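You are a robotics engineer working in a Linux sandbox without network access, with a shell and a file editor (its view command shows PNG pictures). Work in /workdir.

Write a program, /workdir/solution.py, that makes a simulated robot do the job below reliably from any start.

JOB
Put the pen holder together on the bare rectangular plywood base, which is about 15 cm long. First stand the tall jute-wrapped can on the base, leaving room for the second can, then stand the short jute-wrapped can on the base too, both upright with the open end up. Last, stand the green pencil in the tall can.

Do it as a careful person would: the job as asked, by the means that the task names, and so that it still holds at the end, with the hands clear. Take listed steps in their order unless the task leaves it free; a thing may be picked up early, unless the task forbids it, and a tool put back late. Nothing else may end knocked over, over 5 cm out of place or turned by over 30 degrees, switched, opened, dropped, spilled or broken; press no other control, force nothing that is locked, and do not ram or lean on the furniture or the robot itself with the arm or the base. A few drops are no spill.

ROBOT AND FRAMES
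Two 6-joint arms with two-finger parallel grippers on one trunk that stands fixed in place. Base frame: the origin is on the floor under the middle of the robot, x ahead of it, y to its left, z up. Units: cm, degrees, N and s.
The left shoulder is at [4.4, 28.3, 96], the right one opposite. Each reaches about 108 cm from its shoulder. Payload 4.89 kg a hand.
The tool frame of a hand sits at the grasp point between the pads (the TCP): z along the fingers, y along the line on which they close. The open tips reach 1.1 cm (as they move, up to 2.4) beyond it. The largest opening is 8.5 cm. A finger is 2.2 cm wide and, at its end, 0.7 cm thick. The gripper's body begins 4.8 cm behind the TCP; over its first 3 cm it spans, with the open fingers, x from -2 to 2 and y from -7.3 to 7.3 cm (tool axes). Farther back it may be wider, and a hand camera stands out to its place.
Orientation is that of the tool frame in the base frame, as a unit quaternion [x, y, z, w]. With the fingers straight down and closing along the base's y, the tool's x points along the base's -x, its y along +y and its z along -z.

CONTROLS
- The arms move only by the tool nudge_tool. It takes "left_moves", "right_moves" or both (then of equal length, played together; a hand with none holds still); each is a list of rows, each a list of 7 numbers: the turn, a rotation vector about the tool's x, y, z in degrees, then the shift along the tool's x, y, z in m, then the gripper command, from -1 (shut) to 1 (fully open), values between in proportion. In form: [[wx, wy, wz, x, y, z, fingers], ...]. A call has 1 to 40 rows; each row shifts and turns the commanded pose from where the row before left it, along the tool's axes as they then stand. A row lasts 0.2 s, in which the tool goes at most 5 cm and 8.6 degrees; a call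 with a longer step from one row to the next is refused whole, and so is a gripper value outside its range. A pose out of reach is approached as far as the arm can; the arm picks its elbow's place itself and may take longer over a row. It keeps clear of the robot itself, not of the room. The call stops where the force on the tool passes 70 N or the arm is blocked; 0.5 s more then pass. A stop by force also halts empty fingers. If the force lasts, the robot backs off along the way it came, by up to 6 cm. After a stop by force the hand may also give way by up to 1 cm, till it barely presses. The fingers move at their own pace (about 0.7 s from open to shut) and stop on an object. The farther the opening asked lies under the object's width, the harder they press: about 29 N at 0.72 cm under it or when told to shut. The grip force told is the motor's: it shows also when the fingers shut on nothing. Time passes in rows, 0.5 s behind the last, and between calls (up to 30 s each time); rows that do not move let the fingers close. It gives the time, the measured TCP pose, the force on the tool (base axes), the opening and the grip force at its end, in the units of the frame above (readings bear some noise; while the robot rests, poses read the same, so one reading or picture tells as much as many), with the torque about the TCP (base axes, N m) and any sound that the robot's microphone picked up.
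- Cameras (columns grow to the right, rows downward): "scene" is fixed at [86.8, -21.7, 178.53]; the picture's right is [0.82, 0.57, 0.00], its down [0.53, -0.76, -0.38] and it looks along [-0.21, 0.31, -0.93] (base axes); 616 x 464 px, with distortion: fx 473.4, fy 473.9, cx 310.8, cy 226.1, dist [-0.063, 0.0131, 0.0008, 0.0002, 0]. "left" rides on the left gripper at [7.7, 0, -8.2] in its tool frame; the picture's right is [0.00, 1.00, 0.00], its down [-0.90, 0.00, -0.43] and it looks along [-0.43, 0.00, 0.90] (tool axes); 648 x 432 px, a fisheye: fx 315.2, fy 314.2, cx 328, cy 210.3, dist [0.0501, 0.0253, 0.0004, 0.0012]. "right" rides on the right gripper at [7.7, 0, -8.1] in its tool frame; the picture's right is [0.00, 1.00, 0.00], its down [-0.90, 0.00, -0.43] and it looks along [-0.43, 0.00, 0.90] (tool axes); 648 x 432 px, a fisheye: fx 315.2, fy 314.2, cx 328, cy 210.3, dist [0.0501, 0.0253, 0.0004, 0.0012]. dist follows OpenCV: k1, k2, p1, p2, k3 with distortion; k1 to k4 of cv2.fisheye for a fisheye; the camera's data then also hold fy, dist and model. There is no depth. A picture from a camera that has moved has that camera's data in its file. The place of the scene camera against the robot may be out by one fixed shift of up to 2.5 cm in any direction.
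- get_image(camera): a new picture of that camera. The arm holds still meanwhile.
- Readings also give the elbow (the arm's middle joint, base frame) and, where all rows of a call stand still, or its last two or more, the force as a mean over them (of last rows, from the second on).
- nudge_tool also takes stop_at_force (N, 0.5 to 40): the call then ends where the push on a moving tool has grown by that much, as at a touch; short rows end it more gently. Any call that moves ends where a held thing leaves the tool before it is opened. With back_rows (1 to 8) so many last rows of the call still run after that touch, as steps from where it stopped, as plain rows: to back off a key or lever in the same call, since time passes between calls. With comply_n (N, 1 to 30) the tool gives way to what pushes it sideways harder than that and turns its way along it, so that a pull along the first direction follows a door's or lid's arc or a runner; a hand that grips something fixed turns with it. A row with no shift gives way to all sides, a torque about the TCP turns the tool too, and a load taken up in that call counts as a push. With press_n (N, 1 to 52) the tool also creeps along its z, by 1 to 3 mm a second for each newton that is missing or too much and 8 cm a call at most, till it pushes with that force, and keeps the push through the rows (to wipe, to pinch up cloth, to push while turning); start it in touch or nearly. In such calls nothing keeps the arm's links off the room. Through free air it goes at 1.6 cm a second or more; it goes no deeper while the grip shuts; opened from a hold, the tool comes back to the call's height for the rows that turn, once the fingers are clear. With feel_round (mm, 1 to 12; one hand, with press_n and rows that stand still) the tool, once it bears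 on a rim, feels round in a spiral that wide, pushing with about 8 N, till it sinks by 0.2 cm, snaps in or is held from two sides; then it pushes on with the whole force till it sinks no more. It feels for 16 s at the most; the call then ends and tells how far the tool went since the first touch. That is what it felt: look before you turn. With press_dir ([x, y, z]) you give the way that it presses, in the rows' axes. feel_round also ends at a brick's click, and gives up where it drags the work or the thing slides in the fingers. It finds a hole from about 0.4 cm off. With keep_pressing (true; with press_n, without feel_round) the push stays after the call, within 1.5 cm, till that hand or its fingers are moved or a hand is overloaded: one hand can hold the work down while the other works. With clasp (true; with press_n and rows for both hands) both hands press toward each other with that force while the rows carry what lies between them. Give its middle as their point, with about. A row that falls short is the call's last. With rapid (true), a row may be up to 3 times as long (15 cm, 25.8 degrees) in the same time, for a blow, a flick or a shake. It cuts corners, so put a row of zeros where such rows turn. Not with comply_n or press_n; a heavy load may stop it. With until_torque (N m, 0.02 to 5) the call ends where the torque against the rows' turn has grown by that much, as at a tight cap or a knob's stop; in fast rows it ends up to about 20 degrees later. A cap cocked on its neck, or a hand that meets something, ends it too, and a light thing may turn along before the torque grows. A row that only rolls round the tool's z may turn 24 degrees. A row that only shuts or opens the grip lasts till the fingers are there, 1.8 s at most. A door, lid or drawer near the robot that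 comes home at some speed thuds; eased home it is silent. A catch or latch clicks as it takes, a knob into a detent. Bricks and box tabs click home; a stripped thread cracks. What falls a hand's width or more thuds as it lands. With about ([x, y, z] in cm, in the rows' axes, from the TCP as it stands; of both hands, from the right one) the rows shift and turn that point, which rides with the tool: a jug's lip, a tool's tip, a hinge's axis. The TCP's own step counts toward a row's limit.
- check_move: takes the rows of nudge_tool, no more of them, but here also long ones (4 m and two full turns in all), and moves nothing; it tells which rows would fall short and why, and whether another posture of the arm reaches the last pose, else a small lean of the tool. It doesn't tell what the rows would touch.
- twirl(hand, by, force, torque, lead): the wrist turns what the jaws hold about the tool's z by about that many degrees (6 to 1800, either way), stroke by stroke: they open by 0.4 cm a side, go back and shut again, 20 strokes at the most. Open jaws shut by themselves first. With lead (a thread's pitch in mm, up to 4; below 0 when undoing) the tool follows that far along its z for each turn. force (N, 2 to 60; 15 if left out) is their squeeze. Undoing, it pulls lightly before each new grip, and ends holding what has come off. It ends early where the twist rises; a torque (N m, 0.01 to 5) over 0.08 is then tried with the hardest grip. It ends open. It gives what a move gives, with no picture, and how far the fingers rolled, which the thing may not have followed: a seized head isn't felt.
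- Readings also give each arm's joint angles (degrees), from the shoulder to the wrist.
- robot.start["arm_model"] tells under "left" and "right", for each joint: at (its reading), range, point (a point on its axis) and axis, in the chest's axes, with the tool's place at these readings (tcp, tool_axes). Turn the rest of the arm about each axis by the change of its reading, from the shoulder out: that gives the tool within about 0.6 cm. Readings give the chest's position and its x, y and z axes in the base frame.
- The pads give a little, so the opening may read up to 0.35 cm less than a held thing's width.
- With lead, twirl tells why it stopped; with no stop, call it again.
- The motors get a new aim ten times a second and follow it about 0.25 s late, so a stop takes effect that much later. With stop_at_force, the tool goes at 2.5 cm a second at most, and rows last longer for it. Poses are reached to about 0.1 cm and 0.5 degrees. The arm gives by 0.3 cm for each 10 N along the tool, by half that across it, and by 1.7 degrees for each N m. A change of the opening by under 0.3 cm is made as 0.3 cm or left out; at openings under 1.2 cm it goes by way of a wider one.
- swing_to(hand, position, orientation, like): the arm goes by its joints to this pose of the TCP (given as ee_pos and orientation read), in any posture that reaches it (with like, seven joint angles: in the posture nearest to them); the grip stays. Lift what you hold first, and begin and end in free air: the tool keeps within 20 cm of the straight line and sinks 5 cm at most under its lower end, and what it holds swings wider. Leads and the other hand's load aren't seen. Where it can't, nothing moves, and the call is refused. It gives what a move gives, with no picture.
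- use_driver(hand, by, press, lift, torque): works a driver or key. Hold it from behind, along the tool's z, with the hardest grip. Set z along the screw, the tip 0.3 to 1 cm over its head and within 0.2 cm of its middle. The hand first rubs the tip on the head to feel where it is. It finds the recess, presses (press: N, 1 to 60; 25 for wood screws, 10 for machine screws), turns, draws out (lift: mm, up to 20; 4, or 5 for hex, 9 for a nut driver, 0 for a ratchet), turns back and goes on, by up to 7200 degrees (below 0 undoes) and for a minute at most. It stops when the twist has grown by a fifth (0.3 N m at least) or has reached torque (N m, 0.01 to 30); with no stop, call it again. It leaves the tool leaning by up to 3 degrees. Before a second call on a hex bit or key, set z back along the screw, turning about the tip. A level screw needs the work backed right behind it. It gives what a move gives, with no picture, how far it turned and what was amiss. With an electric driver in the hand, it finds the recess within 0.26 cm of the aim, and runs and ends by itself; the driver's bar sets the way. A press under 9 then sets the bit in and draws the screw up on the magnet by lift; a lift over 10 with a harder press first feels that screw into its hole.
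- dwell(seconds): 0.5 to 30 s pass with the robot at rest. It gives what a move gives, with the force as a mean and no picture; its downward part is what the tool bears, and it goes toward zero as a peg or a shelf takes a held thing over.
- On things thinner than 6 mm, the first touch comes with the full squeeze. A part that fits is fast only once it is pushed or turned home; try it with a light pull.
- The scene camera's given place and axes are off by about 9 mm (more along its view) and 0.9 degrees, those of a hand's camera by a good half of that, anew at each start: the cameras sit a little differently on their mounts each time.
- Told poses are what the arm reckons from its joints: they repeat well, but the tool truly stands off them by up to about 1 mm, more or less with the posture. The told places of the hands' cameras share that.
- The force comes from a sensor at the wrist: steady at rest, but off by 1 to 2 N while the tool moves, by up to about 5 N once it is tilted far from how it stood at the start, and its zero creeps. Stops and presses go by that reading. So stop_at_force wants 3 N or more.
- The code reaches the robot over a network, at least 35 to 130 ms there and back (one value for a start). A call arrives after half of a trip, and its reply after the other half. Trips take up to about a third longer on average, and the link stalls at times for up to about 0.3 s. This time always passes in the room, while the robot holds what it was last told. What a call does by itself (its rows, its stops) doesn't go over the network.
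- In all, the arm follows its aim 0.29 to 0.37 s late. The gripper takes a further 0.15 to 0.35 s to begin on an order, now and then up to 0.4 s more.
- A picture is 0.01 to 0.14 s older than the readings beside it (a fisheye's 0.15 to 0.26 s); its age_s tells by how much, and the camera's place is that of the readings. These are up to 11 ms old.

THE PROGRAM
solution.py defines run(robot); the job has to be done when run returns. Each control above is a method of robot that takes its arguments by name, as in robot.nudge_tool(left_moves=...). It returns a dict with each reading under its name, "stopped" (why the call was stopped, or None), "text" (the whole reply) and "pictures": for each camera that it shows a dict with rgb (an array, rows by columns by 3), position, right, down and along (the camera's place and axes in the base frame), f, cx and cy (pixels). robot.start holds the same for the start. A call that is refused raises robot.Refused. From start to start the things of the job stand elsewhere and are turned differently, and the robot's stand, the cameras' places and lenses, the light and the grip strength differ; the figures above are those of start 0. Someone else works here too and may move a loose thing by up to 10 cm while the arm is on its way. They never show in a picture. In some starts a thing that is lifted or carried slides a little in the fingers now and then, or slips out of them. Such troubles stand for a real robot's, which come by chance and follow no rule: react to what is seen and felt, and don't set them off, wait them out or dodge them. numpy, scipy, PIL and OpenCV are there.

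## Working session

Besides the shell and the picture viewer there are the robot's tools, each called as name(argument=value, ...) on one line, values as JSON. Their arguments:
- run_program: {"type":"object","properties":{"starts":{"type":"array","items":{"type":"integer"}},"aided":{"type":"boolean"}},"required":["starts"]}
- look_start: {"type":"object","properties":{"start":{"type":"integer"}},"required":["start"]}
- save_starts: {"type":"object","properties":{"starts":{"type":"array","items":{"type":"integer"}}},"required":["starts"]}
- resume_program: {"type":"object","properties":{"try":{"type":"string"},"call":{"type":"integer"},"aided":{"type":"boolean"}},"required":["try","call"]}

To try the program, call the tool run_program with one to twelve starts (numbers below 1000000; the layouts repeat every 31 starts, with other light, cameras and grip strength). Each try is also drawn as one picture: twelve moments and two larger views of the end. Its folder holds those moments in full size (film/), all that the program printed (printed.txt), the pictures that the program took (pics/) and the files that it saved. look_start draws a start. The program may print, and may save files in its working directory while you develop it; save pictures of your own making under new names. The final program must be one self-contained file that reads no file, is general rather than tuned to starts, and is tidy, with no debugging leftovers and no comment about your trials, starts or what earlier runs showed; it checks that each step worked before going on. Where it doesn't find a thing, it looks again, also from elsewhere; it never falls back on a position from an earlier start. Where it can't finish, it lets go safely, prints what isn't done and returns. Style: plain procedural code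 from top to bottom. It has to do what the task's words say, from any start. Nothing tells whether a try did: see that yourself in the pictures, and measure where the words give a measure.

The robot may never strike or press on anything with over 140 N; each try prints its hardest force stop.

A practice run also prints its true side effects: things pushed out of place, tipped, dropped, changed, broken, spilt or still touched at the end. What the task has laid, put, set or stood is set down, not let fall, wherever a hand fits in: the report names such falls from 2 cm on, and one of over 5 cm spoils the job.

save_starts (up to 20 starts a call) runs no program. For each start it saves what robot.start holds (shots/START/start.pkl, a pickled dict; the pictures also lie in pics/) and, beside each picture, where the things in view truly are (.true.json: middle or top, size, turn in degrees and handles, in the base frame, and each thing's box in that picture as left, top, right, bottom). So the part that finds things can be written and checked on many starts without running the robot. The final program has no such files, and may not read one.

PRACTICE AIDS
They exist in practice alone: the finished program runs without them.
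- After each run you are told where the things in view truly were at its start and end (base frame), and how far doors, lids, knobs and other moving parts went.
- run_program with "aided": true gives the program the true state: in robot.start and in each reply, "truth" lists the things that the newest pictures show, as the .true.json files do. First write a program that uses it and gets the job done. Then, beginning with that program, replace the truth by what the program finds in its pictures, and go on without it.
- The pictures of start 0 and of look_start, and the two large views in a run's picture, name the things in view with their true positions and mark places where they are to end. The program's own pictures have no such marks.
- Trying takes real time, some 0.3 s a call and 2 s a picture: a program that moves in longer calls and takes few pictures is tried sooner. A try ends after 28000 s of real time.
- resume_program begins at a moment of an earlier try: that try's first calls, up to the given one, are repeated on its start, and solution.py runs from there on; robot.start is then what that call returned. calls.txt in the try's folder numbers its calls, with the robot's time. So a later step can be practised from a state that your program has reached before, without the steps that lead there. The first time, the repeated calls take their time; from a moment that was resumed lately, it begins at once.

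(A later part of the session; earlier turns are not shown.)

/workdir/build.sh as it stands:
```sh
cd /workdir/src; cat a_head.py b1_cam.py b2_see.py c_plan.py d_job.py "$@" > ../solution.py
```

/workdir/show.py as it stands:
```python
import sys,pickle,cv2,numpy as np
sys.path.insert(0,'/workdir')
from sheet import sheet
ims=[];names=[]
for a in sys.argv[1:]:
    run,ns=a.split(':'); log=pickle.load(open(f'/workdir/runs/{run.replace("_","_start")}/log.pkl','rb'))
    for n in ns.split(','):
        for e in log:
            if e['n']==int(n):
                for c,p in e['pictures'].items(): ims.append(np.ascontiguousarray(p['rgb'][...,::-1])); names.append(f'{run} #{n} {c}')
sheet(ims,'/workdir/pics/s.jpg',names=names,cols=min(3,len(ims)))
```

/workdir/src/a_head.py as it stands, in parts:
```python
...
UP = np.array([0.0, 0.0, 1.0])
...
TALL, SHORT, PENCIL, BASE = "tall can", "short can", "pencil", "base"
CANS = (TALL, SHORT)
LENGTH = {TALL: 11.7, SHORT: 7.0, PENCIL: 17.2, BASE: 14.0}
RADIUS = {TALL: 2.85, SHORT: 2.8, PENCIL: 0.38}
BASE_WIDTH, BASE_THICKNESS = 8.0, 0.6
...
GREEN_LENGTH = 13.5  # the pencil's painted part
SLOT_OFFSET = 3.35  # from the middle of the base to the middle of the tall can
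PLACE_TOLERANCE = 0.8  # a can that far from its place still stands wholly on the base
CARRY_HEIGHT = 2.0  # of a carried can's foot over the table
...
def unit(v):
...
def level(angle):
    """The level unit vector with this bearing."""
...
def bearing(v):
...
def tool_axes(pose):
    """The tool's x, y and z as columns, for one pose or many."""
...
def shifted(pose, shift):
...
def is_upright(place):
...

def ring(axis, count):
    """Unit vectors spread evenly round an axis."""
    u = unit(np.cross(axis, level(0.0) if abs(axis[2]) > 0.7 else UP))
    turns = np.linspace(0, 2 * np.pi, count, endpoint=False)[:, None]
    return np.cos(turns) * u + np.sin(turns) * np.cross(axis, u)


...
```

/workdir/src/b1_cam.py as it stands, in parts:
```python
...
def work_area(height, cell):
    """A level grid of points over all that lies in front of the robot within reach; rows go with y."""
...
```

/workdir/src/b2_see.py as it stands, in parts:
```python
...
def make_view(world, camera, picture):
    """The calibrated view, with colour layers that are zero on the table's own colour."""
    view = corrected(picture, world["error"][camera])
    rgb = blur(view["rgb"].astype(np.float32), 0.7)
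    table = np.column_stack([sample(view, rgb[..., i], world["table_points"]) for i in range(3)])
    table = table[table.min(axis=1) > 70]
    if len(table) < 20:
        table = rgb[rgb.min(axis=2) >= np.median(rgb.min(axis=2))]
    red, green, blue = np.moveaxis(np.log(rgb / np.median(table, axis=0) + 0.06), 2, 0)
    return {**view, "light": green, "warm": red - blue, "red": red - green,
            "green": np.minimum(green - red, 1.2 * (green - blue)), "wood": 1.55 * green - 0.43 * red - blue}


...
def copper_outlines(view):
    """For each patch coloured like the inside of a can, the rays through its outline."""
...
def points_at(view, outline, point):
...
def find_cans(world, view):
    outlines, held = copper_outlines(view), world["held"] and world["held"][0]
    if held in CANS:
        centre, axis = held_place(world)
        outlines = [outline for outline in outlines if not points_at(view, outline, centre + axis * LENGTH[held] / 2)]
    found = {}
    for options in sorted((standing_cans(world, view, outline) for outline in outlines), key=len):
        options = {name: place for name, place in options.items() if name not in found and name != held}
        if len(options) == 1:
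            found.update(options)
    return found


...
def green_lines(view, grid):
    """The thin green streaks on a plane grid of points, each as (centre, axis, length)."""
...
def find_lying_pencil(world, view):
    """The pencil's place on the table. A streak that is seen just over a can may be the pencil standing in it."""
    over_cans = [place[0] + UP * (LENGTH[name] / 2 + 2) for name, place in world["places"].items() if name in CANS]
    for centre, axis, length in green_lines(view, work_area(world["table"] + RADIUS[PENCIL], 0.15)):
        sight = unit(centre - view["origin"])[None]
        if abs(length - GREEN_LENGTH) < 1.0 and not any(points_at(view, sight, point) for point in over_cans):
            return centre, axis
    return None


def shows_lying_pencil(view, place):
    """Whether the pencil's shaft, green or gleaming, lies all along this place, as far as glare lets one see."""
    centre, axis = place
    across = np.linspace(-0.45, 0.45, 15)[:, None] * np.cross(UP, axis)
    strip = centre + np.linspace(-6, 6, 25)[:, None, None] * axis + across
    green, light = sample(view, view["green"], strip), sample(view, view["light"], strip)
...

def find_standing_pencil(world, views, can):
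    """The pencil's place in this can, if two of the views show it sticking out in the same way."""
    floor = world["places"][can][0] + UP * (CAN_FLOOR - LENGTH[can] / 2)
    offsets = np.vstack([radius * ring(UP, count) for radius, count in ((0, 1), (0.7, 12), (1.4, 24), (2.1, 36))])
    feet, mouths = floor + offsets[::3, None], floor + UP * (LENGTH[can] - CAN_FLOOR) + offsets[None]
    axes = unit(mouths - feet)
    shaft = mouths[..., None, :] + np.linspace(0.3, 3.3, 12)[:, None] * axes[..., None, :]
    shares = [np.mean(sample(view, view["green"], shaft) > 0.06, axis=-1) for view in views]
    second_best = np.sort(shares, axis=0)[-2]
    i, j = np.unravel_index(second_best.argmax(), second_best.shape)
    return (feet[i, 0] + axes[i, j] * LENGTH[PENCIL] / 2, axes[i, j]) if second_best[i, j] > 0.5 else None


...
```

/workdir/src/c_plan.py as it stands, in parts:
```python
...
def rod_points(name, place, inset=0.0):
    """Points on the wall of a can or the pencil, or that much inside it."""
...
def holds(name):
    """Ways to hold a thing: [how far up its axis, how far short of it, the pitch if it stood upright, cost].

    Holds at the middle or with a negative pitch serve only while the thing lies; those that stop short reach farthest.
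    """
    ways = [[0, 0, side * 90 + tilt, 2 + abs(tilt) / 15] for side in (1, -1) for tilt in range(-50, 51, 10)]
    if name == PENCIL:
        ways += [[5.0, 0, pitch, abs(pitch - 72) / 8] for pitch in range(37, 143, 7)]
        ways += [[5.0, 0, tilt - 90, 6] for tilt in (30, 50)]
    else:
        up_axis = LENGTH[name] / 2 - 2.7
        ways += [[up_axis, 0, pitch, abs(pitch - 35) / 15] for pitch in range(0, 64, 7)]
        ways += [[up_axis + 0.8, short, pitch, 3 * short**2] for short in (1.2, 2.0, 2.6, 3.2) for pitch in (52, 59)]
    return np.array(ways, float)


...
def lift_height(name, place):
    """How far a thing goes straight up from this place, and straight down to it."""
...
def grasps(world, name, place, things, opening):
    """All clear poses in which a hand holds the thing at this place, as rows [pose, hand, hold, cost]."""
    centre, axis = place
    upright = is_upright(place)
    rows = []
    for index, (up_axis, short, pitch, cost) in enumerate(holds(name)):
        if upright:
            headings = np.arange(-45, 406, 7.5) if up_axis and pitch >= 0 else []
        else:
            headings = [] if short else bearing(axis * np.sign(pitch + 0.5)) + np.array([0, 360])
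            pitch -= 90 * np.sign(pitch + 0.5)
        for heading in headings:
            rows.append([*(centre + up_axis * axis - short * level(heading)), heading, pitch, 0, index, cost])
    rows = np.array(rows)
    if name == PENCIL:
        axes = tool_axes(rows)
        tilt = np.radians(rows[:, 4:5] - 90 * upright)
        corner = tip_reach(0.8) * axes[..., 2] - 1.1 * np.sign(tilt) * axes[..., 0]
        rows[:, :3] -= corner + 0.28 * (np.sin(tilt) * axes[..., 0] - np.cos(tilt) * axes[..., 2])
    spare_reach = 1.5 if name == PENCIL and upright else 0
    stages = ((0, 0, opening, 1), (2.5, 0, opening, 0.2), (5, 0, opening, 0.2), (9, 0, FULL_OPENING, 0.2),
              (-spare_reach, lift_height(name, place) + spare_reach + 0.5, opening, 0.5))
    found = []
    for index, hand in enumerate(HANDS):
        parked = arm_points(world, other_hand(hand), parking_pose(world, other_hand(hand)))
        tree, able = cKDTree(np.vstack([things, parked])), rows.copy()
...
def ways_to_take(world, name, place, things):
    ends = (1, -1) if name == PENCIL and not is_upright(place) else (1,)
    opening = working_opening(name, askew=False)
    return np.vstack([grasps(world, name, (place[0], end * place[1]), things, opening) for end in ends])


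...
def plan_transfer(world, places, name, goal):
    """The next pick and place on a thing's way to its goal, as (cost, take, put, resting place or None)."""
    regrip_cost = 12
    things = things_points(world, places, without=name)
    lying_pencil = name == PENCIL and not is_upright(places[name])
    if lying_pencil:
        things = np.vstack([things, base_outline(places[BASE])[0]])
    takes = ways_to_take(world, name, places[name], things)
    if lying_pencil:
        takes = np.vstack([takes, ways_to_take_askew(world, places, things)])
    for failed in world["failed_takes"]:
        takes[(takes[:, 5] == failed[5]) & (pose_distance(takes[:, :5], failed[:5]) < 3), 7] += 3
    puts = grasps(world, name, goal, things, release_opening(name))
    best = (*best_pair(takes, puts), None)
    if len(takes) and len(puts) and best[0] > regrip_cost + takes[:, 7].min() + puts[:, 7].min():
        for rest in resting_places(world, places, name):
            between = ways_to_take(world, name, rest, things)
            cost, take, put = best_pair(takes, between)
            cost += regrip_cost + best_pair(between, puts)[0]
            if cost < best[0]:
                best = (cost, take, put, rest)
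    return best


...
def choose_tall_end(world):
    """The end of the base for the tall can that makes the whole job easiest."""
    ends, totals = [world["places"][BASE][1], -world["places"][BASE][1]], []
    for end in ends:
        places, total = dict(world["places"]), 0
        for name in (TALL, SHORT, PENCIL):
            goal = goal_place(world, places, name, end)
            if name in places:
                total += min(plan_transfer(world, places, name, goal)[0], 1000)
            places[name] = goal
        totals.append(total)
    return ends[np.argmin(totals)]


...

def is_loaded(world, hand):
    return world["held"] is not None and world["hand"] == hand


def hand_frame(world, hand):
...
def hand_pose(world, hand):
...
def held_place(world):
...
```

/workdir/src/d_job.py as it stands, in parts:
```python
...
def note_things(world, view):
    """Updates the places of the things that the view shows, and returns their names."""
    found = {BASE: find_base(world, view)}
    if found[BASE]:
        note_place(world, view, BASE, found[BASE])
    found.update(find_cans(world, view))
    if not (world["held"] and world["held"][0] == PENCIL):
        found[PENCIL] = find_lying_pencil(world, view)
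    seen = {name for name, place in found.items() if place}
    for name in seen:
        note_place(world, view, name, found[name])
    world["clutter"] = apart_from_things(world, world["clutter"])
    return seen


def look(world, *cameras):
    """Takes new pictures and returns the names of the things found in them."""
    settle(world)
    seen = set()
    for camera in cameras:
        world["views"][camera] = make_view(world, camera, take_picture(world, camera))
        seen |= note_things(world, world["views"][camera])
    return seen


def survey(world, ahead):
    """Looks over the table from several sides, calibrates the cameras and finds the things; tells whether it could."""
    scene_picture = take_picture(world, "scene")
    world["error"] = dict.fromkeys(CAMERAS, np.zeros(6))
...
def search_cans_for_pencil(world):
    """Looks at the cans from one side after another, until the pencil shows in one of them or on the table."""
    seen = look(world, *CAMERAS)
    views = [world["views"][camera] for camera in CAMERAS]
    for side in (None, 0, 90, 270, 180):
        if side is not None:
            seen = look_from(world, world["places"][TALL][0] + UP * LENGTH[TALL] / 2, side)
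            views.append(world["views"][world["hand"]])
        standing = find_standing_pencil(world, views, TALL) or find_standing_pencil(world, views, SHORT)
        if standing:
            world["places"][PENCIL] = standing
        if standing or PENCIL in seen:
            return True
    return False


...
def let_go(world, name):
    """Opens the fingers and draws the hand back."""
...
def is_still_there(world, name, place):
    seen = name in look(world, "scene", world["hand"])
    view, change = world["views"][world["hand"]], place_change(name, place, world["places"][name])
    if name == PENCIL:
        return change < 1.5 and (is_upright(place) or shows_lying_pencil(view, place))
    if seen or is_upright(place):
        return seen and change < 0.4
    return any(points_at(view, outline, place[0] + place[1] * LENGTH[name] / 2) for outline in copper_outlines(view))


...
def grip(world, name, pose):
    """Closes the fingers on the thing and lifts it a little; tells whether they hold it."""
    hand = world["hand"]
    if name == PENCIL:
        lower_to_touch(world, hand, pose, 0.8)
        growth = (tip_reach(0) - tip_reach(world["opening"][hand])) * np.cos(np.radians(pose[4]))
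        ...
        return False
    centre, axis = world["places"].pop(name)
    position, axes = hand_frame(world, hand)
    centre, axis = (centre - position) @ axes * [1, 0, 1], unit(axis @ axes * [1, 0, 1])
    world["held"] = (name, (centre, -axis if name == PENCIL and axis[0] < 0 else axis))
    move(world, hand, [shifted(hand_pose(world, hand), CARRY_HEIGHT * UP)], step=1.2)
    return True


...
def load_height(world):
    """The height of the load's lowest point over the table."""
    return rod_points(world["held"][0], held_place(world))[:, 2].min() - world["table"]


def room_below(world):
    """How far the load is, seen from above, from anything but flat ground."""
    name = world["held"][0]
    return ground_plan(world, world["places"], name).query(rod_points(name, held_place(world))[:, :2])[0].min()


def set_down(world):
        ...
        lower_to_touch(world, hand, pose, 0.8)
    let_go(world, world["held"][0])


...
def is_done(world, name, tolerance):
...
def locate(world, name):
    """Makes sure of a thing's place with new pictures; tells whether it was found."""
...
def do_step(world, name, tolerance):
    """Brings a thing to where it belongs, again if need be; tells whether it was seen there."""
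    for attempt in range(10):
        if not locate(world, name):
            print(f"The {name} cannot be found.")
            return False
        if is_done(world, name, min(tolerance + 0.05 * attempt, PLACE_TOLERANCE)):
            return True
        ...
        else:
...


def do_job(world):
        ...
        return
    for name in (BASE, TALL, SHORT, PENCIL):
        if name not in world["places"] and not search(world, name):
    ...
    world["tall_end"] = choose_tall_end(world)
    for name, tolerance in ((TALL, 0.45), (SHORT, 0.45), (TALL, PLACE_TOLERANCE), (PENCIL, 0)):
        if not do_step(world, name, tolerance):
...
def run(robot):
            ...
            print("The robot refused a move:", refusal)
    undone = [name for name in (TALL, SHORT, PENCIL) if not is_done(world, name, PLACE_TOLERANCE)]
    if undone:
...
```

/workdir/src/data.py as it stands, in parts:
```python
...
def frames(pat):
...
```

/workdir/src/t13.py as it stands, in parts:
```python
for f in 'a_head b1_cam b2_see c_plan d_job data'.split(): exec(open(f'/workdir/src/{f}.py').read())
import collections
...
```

View /workdir/pics/s.jpg

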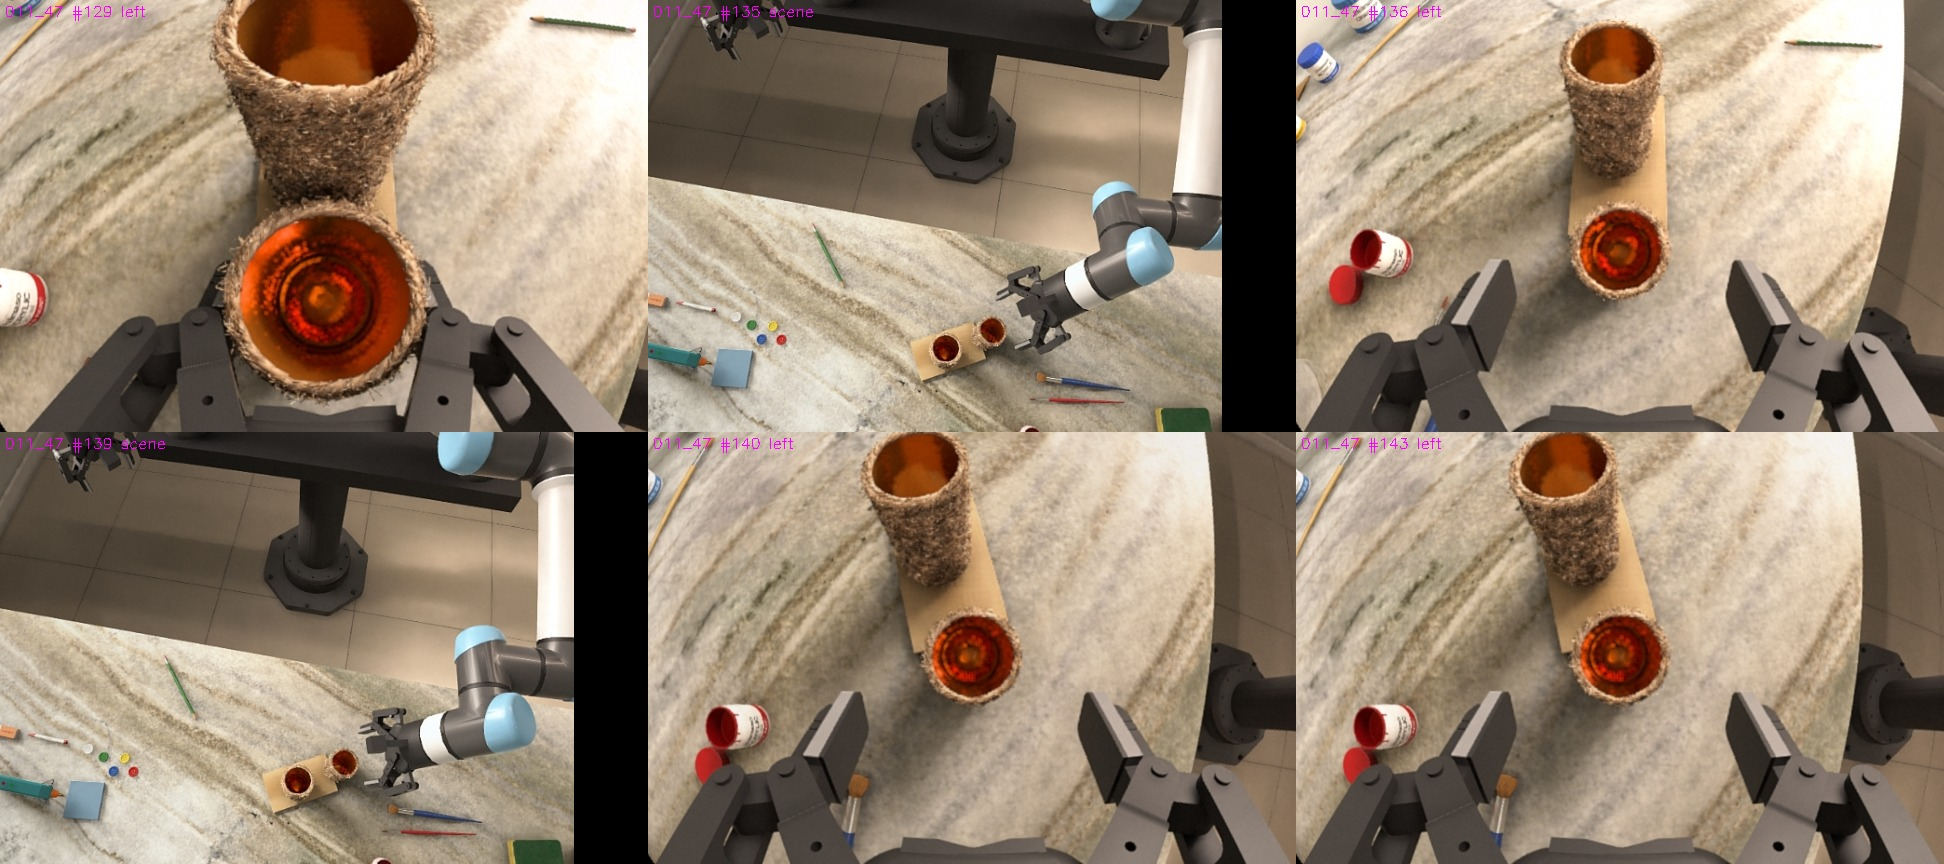

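```bash
cd /workdir/src && cp -r ../src ../src_bak_011 && cat ed.py && cat > /tmp/e1.py <<'EOF'
import sys; sys.path.insert(0,'/workdir/src')
def sub(f,a,b):
    s=open(f).read(); assert s.count(a)==1,(f,a,s.count(a)); open(f,'w').write(s.replace(a,b))
sub('a_head.py','CANS = (TALL, SHORT)\n','CANS = (TALL, SHORT)\nSTEPS = (TALL, SHORT, PENCIL)\n')
sub('a_head.py','''def ring(axis, count):''','''def is_flat(place):
    return abs(place[1][2]) < 0.2


def ring(axis, count):''')

sub('b2_see.py','''    """The pencil's place on the table. A streak that is seen just over a can may be the pencil standing in it."""
    over_cans = [place[0] + UP * (LENGTH[name] / 2 + 2) for name, place in world["places"].items() if name in CANS]
    for centre, axis, length in green_lines(view, work_area(world["table"] + RADIUS[PENCIL], 0.15)):
        sight = unit(centre - view["origin"])[None]
        if abs(length - GREEN_LENGTH) < 1.0 and not any(points_at(view, sight, point) for point in over_cans):
            return centre, axis
    return None


def shows_lying_pencil(view, place):
    """Whether the pencil's shaft, green or gleaming, lies all along this place, as far as glare lets one see."""
    centre, axis = place
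    across = np.linspace(-0.45, 0.45, 15)[:, None] * np.cross(UP, axis)
''','''    """The pencil's place on the table. One view cannot tell it where the pencil may just as well stand or lean."""
    places = world["places"]
    doubtful = [places[name][0] + UP * (LENGTH[name] / 2 + 2) for name in CANS if name in places]
    if PENCIL in places and not is_flat(places[PENCIL]):
        doubtful.append(places[PENCIL][0])
    for centre, axis, length in view["streaks"]:
        sight = unit(centre - view["origin"])[None]
        if abs(length - GREEN_LENGTH) < 1.0 and not any(points_at(view, sight, point) for point in doubtful):
            return centre, axis
    return None


def shows_pencil(view, place):
    """Whether the pencil's shaft, green or gleaming, runs all along this place, as far as glare lets one see."""
    centre, axis = place
    across = np.linspace(-0.45, 0.45, 15)[:, None] * unit(np.cross(view["origin"] - centre, axis))
''')
sub('b2_see.py','''def find_standing_pencil(''','''def find_pencil_in_space(views):
    """The pencil's place at any slant: one view gives the plane in which it lies, another its place in that plane."""
    along, up = np.meshgrid(np.arange(-20, 20, 0.15), np.arange(-12, 22, 0.15))
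    best_slant, best = 0.4, None
    for first, second in itertools.permutations(views, 2):
        for middle, direction, _ in first["streaks"]:
            normal = unit(np.cross(direction, first["origin"] - middle))
            slant = abs(normal @ unit(second["origin"] - middle))
            plane = middle + along[..., None] * direction + up[..., None] * np.cross(normal, direction)
            for centre, axis, length in green_lines(second, plane) if slant > best_slant else []:
                if abs(length - GREEN_LENGTH) < 1.0 and shows_pencil(first, (centre, axis)):
                    best_slant, best = slant, (centre, axis)
    return best


def find_standing_pencil(''')
sub('b2_see.py','''    """The calibrated view, with colour layers that are zero on the table's own colour."""''','''    """The calibrated view, with colour layers that are zero on the table's own colour, and its long green streaks."""''')
sub('b2_see.py','''    return {**view, "light": green, "warm": red - blue, "red": red - green,
            "green": np.minimum(green - red, 1.2 * (green - blue)), "wood": 1.55 * green - 0.43 * red - blue}
''','''    view.update(light=green, warm=red - blue, red=red - green,
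                green=np.minimum(green - red, 1.2 * (green - blue)), wood=1.55 * green - 0.43 * red - blue)
    lines = green_lines(view, work_area(world["table"] + RADIUS[PENCIL], 0.15))
    return {**view, "streaks": [line for line in lines if line[2] > 5]}
''')

sub('c_plan.py','''    upright = is_upright(place)
    rows = []
    for index, (up_axis, short, pitch, cost) in enumerate(holds(name)):
        if upright:
            headings = np.arange(-45, 406, 7.5) if up_axis and pitch >= 0 else []
        else:
            headings = [] if short else bearing(axis * np.sign(pitch + 0.5)) + np.array([0, 360])
            pitch -= 90 * np.sign(pitch + 0.5)
        for heading in headings:
            rows.append([*(centre + up_axis * axis - short * level(heading)), heading, pitch, 0, index, cost])
    rows = np.array(rows)
    if name == PENCIL:
        axes = tool_axes(rows)
        tilt = np.radians(rows[:, 4:5] - 90 * upright)
''','''    lean = np.degrees(np.arccos(min(axis[2], 1)))
    upright, rows = lean < 5, []
    for index, (up_axis, short, pitch, cost) in enumerate(holds(name)):
        side = 1 if pitch >= 0 else -1
        if upright:
            headings = np.arange(-45, 406, 7.5) if up_axis and side > 0 else []
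        else:
            headings = [] if short else bearing(side * axis) + np.array([0, 360])
        for heading in headings:
            position = centre + up_axis * axis - short * level(heading)
            rows.append([*position, heading, pitch - side * lean, 0, index, cost])
    rows = np.array(rows)
    if name == PENCIL:
        axes, pitches = tool_axes(rows), holds(name)[rows[:, 6].astype(int), 2:3]
        tilt = np.radians(pitches - 90 * np.sign(pitches))
''')
sub('c_plan.py','''    ends = (1, -1) if name == PENCIL and not is_upright(place) else (1,)''','''    ends = (1, -1) if name == PENCIL else (1,)''')
sub('c_plan.py','''    lying_pencil = name == PENCIL and not is_upright(places[name])''','''    lying_pencil = name == PENCIL and is_flat(places[name])''')
sub('c_plan.py','''        ways += [[5.0, 0, tilt - 90, 6] for tilt in (30, 50)]
''','''        ways += [[5.0, 0, pitch, 6] for pitch in (-60, -40)]
        ways += [[7.0, 0, pitch, 9] for pitch in (-90, -65, -40, 45, 65, 90)]
''')

sub('d_job.py','''        seen |= note_things(world, world["views"][camera])
    return seen
''','''        seen |= note_things(world, world["views"][camera])
    pencil = load_name(world) != PENCIL and find_pencil_in_space([world["views"][camera] for camera in cameras])
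    if pencil and not (is_flat(pencil) and PENCIL in seen):
        world["places"][PENCIL] = pencil
        seen.add(PENCIL)
    return seen
''')
sub('d_job.py','''    if not (world["held"] and world["held"][0] == PENCIL):''','''    if load_name(world) != PENCIL:''')
sub('b2_see.py','''copper_outlines(view), world["held"] and world["held"][0]''','''copper_outlines(view), load_name(world)''')
sub('c_plan.py','''def is_loaded(world, hand):''','''def load_name(world):
    return world["held"][0] if world["held"] else None


def is_loaded(world, hand):''')
sub('d_job.py','''        standing = find_standing_pencil(world, views, TALL) or''','''        if PENCIL in seen and not is_flat(world["places"][PENCIL]):
            return True
        standing = find_standing_pencil(world, views, TALL) or''')
sub('d_job.py','''until the pencil shows in one of them or on the table.''','''until the pencil shows in one of them or beside them.''')
sub('d_job.py','shows_lying_pencil(view, place)','shows_pencil(view, place)')
sub('d_job.py','''    centre, axis = world["places"].pop(name)
    position, axes = hand_frame(world, hand)
    centre, axis = (centre - position) @ axes * [1, 0, 1], unit(axis @ axes * [1, 0, 1])
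''','''    place = world["places"].pop(name)
    position, axes = hand_frame(world, hand)
    centre, axis = (place[0] - position) @ axes * [1, 0, 1], unit(place[1] @ axes * [1, 0, 1])
''')
sub('d_job.py','''[shifted(hand_pose(world, hand), CARRY_HEIGHT * UP)], step=1.2)
    return True''','''[shifted(hand_pose(world, hand), lift_height(name, place) * UP)], step=1.2)
    return True''')
sub('d_job.py','''    return rod_points(world["held"][0], held_place(world))''','''    return rod_points(load_name(world), held_place(world))''')
sub('d_job.py','''    name = world["held"][0]
''','''    name = load_name(world)
''')
sub('d_job.py','''    let_go(world, world["held"][0])''','''    let_go(world, load_name(world))''')
sub('d_job.py','''    """Brings a thing to where it belongs, again if need be; tells whether it was seen there."""
    for attempt in range(10):
        if not locate(world, name):
            print(f"The {name} cannot be found.")
            return False
''','''    """Brings a thing to where it belongs, after any earlier step that has come undone; tells whether it is seen there."""
    for attempt in range(10):
        if not locate(world, name):
            print(f"The {name} cannot be found.")
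            return False
        for earlier in STEPS[:STEPS.index(name)]:
            if not is_done(world, earlier, PLACE_TOLERANCE) and not do_step(world, earlier, AIM_TOLERANCE):
                return False
''')
sub('d_job.py','((TALL, 0.45), (SHORT, 0.45),','((TALL, AIM_TOLERANCE), (SHORT, AIM_TOLERANCE),')
sub('d_job.py','for name in (BASE, TALL, SHORT, PENCIL):','for name in (BASE, *STEPS):')
sub('d_job.py','for name in (TALL, SHORT, PENCIL) if','for name in STEPS if')
sub('c_plan.py','for name in (TALL, SHORT, PENCIL):','for name in STEPS:')
sub('a_head.py','PLACE_TOLERANCE = 0.8','AIM_TOLERANCE = 0.45  # a can that comes down farther from its place is set again\nPLACE_TOLERANCE = 0.8')
EOF
python /tmp/e1.py && cat data.py && sed -n 1,79p t13.py
```

```text
def sub(f,a,b):
    f='/workdir/src/'+f; s=open(f).read(); assert s.count(a)==1,(f,a,s.count(a)); open(f,'w').write(s.replace(a,b))
def subfn(f,name,text):
    import re
    f='/workdir/src/'+f; s=open(f).read(); m=re.search(r'^def '+name+r'\(.*?(?=^\n\n\S|\Z)',s,re.S|re.M); open(f,'w').write(s[:m.start()]+text+s[m.end():])
import pickle,glob,sys,os,time
sys.path.insert(0,'/workdir')
from sheet import sheet
np.set_printoptions(precision=2, suppress=True, linewidth=200)
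KEY = {'tall jute-wrapped can': TALL, 'short jute-wrapped can': SHORT, 'pencil': PENCIL, 'plywood base': BASE}
def frames(pat):
    for d in sorted(sum((glob.glob('/workdir/runs/'+p) for p in pat.split(',')),[])):
        if not os.path.exists(d+'/log.pkl'): continue
        log=pickle.load(open(d+'/log.pkl','rb')); name=d.split('/')[-1]
        w=log[-1].get('cal') or pickle.load(open(f'/workdir/cal/{name}.pkl','rb')); T={}
        for e in log:
            for t in e['truth'] or []:
                if t['name'] in KEY: T[KEY[t['name']]]=t
            for c,p in e['pictures'].items():
                yield name,w,e,c,corrected(p,w['error'][c]),dict(T)
for f in 'a_head b1_cam b2_see c_plan d_job data'.split(): exec(open(f'/workdir/src/{f}.py').read())
import collections
if not os.path.exists('/tmp/cals.pkl'):
    L=[]
    for d in glob.glob('/workdir/runs/00[78]_*'):
        log=pickle.load(open(d+'/log.pkl','rb')); st=dict(log[0]['reading'],pictures=log[0]['pictures'])
        L.append((log[-1]['cal'],{h:arm_dimensions(st,h) for h in HANDS}))
    pickle.dump(L,open('/tmp/cals.pkl','wb'))
L=pickle.load(open('/tmp/cals.pkl','rb'))
class Fake:
    def __init__(s): s.r={'stopped':None}; s.n=0
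    def put(s,h,pose): s.r[h+'_ee_pos']=pose[:3].copy(); s.r[h+'_orientation']=Rotation.from_matrix(tool_axes(pose)).as_quat(); s.r[h+'_opening']=8.5
    def nudge_tool(s,stop_at_force=None,**k):
        (key,rows),=k.items(); h=key[:-6]; s.n+=1; s.r['stopped']=None
        for row in rows:
            assert np.linalg.norm(row[:3])<8.6 and np.linalg.norm(row[3:6])<.05 and abs(row[6])<=1
            R=Rotation.from_quat(s.r[h+'_orientation']); s.r[h+'_ee_pos']=s.r[h+'_ee_pos']+R.apply(row[3:6])*100
            s.r[h+'_orientation']=(R*Rotation.from_rotvec(row[:3],degrees=True)).as_quat()
            s.r[h+'_opening']=max((row[6]+1)*4.25,2*RADIUS[CUR[0]])
            W['reading']=dict(s.r)
            if stop_at_force and W['held']:
                g=(.6 if over_base(W,held_place(W)[0],0) else 0)+(1 if W['held'][0]==PENCIL and is_upright(held_place(W)) else 0)
                d=g-load_height(W)
                if d>0: s.r[h+'_ee_pos'][2]+=d; s.r['stopped']='touch'; break
        return dict(s.r)
    def dwell(s,**k): return dict(s.r)
CUR=[TALL]; EV=[]
def look(world,*c): world['views']=collections.defaultdict(dict); return set(world['places'])
def is_still_there(world,name,place):
    if name in MOVE: world['places'][name]=MOVE.pop(name); return False
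    return True
def check_held_can(world): return True
def search_cans_for_pencil(world): return True
def survey(world,a): return True
def green_lines(v,p): c,a=held_place(W); return [(c,a,GREEN_LENGTH)]
def hook(fn,cb):
    f=globals()[fn]
    def g(*a,**k):
        r=f(*a,**k); cb(r,*a)
        if len(EV)>7: raise StopIteration
        return r
    globals()[fn]=g
_pick=pick
def pick(world,name):
    CUR[0]=name; r=_pick(world,name)
    if r is None: EV.append('NOPICK '+name); raise StopIteration
    if r[1]: EV.append('relay '+name)
    if name in CANS and flat_distance(held_place(world)[0],hand_pose(world,world['hand']))>1: EV.append('tip '+name)
    return r
hook('plan_route',lambda r,*a: r is None and EV.append('noroute '+sys._getframe(2).f_code.co_name+'<'+sys._getframe(3).f_code.co_name))
hook('watch_pencil',lambda r,*a: r or EV.append('nowatch'))
def outline(n,p): return (base_outline(p)[0] if n==BASE else rod_points(n,p))[:,:2]
def free(P,n,p,cl):
    o=outline(n,p); rest=np.vstack([outline(k,q) for k,q in P.items() if k!=n]+[cl[:,:2]])
    return cKDTree(rest).query(o)[0].min()>2.5 and beyond_table(W,p[0])<0 and not(n!=BASE and over_base(W,p[0],0))
def setup(seed):
    global W,MOVE
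    rg=np.random.default_rng(seed); cal,arm=L[rg.integers(len(L))]; robot=Fake(); P={}
    W=dict(cal,robot=robot,hand='left',held=None,places=P,views={},arm=arm,heading=dict.fromkeys(HANDS,180.),opening=dict.fromkeys(HANDS,8.5),failed_takes=[],tall_end=level(0.))
    for h in HANDS: robot.put(h,parking_pose(W,h))
    W['reading']=dict(robot.r); z=W['table']
    for n,x,y,h in ((BASE,(78,106),(-18,18),.6),(TALL,(66,108),(-3,36),5.85),(SHORT,(66,109),(-36,0),3.5),(PENCIL,(65,102),(-25,25),.38)):
        while 1:
            p=(np.array([rg.uniform(*x),rg.uniform(*y),z+h]),UP if n in CANS else level(rg.uniform(0,360)))
            if free(P,n,p,W['clutter']) and min(flat_distance(p[0],arm[k]['foot']) for k in HANDS)<105.5: P[n]=p; break
    MOVE={}; n=[SHORT,PENCIL][rg.integers(2)]
    for i in range(30):
        p=(P[n][0]+level(rg.uniform(0,360))*rg.uniform(5,10),P[n][1])
        if free(P,n,p,W['clutter']): MOVE[n]=p; break
    EV.clear()
if __name__=='__main__':
    C=collections.Counter()
    for seed in eval(sys.argv[1]):
        setup(seed); P0={**W['places'],**MOVE}
        try: do_job(W); clear_hands(W)
        except StopIteration: pass
        ok=all(is_done(W,n,.8) for n in (TALL,SHORT,PENCIL)); C['ok' if ok else 'FAIL']+=1; C.update(set(EV))
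        if not ok or any('no' in e for e in EV): print(seed,ok,sorted(set(EV)),' '.join(f'{n[0]}({p[0][0]:.0f},{p[0][1]:.0f},{bearing(p[1]):.0f})' for n,p in P0.items()),flush=True)
    print(C)
```

```bash
cd /workdir/src && cat > t16.py <<'EOF'
for f in 'a_head b1_cam b2_see c_plan d_job data'.split(): exec(open(f'/workdir/src/{f}.py').read())
import collections
C=collections.Counter(); prev=None; t0=time.time(); last=None
for name,w,e,c,v,T in frames(sys.argv[1]):
    if e['n']<22: continue
    if c!='scene' and not (prev and prev[0]==name and prev[1]==e['n']-1): continue
    v=make_view(w,c,e['pictures'][c])
    if c=='scene': prev=(name,e['n'],[v]); continue
    prev=(name,e['n'],prev[2]+[v])
    t1=time.time(); r=find_pencil_in_space(prev[2]); C['time']+=time.time()-t1
    t=T.get(PENCIL); kind='flat' if t['centre'][2]<78.6 else 'stand' if t['centre'][2]>87.5 else 'lean'
    C[kind,r is not None]+=1
    if r is not None:
        err=r[0]-t['centre']
        if kind=='lean' or np.linalg.norm(err)>.8 or (kind=='flat' and abs(r[1][2])>.08):
            s=f"{name} {e['n']} {kind} {t['centre']} {t.get('yaw')} {t.get('tilt')} err {err} bearing {bearing(r[1]):.0f} z {r[1][2]:.2f}"
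            k=(name,tuple(err.round(1)))
            if k!=last: print(s)
            last=k
print(dict(C))
EOF
(python t16.py '010_*' > /tmp/o1 &  python t16.py '011_*' > /tmp/o2 & python t16.py '008_*' > /tmp/o3 & python t16.py '007_*' > /tmp/o4; wait); for i in 1 2 3 4; do tail -n 25 /tmp/o$i; done
cat ../runs/0{07,08,11}_*/trace.txt | grep -o 'ERR \(base\|tall can\) \[[^]]*\]' | sort | uniq -c | sort -rn | head
```

```text
010_start41 225 lean [92.4, -13.0, 83.1] 61.0 50 err [0.14 0.18 0.02] bearing -119 z -0.58
010_start41 238 lean [92.4, -13.0, 83.1] 61.0 50 err [-0.01 -0.02  0.  ] bearing -119 z -0.56
010_start41 255 lean [92.4, -13.0, 83.1] 61.0 50 err [-0.06 -0.07  0.05] bearing -119 z -0.58
010_start41 270 lean [92.4, -13.0, 83.1] 61.0 50 err [0.12 0.17 0.05] bearing -119 z -0.58
010_start41 283 lean [92.4, -13.0, 83.1] 61.0 50 err [-0.02 -0.02  0.03] bearing -119 z -0.56
010_start41 300 lean [92.4, -13.0, 83.1] 61.0 50 err [-0.04 -0.03  0.08] bearing -119 z -0.57
010_start43 263 lean [92.1, 15.9, 85.8] 134.0 98 err [-0.07  0.14 -0.79] bearing 133 z -0.90
010_start43 289 lean [92.1, 15.9, 85.8] 134.0 98 err [-0.13  0.14 -0.65] bearing 133 z -0.90
{'time': 1.4062135219573975, ('flat', False): 106, ('flat', True): 6, ('lean', False): 108, ('lean', True): 8}
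{'time': 2.406041383743286, ('flat', False): 209, ('stand', False): 24, ('flat', True): 40}
{'time': 1.2819266319274902, ('flat', True): 15, ('flat', False): 63, ('stand', False): 27}
{'time': 1.2751991748809814, ('flat', True): 12, ('flat', False): 64, ('stand', False): 81}
      4 ERR tall can [ 0.42  0.09 -0.1 ]
      3 ERR base [ 0.19 -0.24  0.11]
      2 ERR base [-0.04 -0.38  0.13]
      1 ERR tall can [-0.55 -0.48  0.04]
      1 ERR tall can [-0.23 -0.22  0.13]
      1 ERR tall can [ 0.06 -0.39 -0.14]
```

```bash
cd /workdir && for s in 39 41 42 43; do echo == $s; grep -A200 'hook drops the pencil' runs/010_start$s/trace.txt | grep -E 'TRUE pencil|look' | head -9 | cut -c1-200; done
```

```text
== 39
  #187 t=233.4 move<watch_pencil<bring_pencil_over<carry_pencil<do_step<g<do_job: TRUE pencil ([73.4, -4.8, 92.9], -167.0, 65) [85.0, 100.9] in left [-3.23 -0.05  4.15] open 0.71
  #188 t=235.3 set_fingers<watch_pencil<bring_pencil_over<carry_pencil<do_step<g<do_job: TRUE pencil ([81.1, -5.2, 82.9], -180.0, 39) [77.7, 88.0] in left [-4.    2.27 16.52] open 2.99
#197 look (scene left right) -> {'tall can', 'short can', 'base', 'pencil'}  ERR pencil [ 0.65 -0.03 -4.52]
#201 look (scene left) -> {'short can', 'base', 'tall can'} 
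#205 look (scene left) -> {'short can', 'base', 'tall can'} 
#209 look (scene left) -> {'short can', 'base', 'tall can'} 
  #212 t=269.6 set_fingers<grip<g<pick<do_step<g<do_job: TRUE pencil ([81.1, -5.3, 82.9], 180.0, 39) [77.7, 88.1] in left [-5.   -0.02 -0.  ] open 0.64
  #213 t=271.1 move<grip<g<pick<do_step<g<do_job: TRUE pencil ([81.2, -5.3, 84.5], 180.0, 36) [79.7, 89.3] in left [-4.9  -0.04  0.39] open 0.64
  #214 t=275.4 move<lower_to_touch<g<set_down<carry_pencil<do_step<g<do_job: TRUE pencil ([81.2, -5.2, 83.2], -180.0, 38) [78.3, 88.1] in left [-4.9   0.05  0.36] open 0.64
== 41
  #194 t=265.8 move<watch_pencil<bring_pencil_over<carry_pencil<do_step<g<do_job: TRUE pencil ([88.9, -19.3, 92.1], 45.0, 65) [84.2, 100.1] in right [-3.94  0.    4.49] open 0.77
  #195 t=267.6 set_fingers<watch_pencil<bring_pencil_over<carry_pencil<do_step<g<do_job: TRUE pencil ([92.4, -13.0, 83.1], 61.0, 50) [77.8, 88.3] in right [-4.41 -1.96 15.85] open 2.99
#204 look (scene left right) -> {'base', 'short can', 'pencil', 'tall can'}  ERR pencil [ 0.64  1.45 -4.74]
#208 look (scene right) -> {'base', 'short can', 'tall can'} 
#212 look (scene right) -> {'base', 'short can', 'pencil', 'tall can'}  ERR pencil [ 1.83  2.48 -4.74]
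#217 look (scene right) -> {'base', 'short can', 'tall can'} 
#221 look (scene right) -> {'base', 'short can', 'tall can'} 
#225 look (scene right) -> {'base', 'short can', 'tall can'} 
#229 look (scene right) -> {'base', 'short can', 'tall can'} 
== 42
  #239 t=310.8 move<watch_pencil<bring_pencil_over<carry_pencil<do_step<g<do_job: TRUE pencil ([97.1, -19.5, 92.0], 49.0, 65) [84.0, 99.9] in right [-4.01  0.19  4.49] open 0.67
  #240 t=312.6 set_fingers<watch_pencil<bring_pencil_over<carry_pencil<do_step<g<do_job: TRUE pencil ([101.7, -14.1, 79.0], 84.0, 87) [78.6, 79.4] in right [-7.04 -0.36 18.98] open 3.0
#249 look (scene left right) -> {'base', 'tall can', 'short can'} 
#253 look (scene right) -> {'short can', 'base', 'tall can'} 
#257 look (scene right) -> {'short can', 'base', 'tall can'} 
#262 look (scene left) -> {'short can', 'base', 'tall can'} 
#267 look (scene right) -> {'base', 'tall can', 'short can'} 
#271 look (scene right) -> {'pencil', 'short can', 'base', 'tall can'}  ERR pencil [ 0.1   0.46 -0.63]
#275 look (scene right) -> {'pencil', 'tall can', 'short can'}  ERR pencil [ 0.1   0.46 -0.63]
== 43
  #238 t=317.4 move<watch_pencil<bring_pencil_over<carry_pencil<do_step<g<do_job: TRUE pencil ([88.1, 19.7, 93.3], 134.0, 82) [85.3, 101.3] in left [-3.32  0.02  3.78] open 0.69
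  #239 t=319.1 set_fingers<watch_pencil<bring_pencil_over<carry_pencil<do_step<g<do_job: TRUE pencil ([92.1, 15.9, 85.8], 134.0, 98) [77.9, 93.7] in left [-5.07 -0.09 12.92] open 3.0
#248 look (scene left right) -> {'short can', 'base', 'tall can'} 
#252 look (scene left) -> {'short can', 'base', 'tall can'} 
#258 look (scene right) -> {'short can', 'base', 'tall can'} 
#263 look (scene left) -> {'short can', 'base', 'tall can'} 
#267 look (scene left) -> {'short can', 'tall can'} 
#271 look (scene left) -> {'short can', 'base', 'tall can'} 
#275 look (scene left) -> {'short can', 'base', 'tall can'} 
```

```bash
cd /workdir && python show.py 010_39:195,196,201 010_41:202,204,208 010_43:246,247,252 010_42:247,249,271 && python -c "
import cv2;i=cv2.imread('pics/s.jpg');cv2.imwrite('pics/s.jpg',cv2.resize(i,None,fx=.8,fy=.8,interpolation=cv2.INTER_AREA))"
```

```text
(no output)
```

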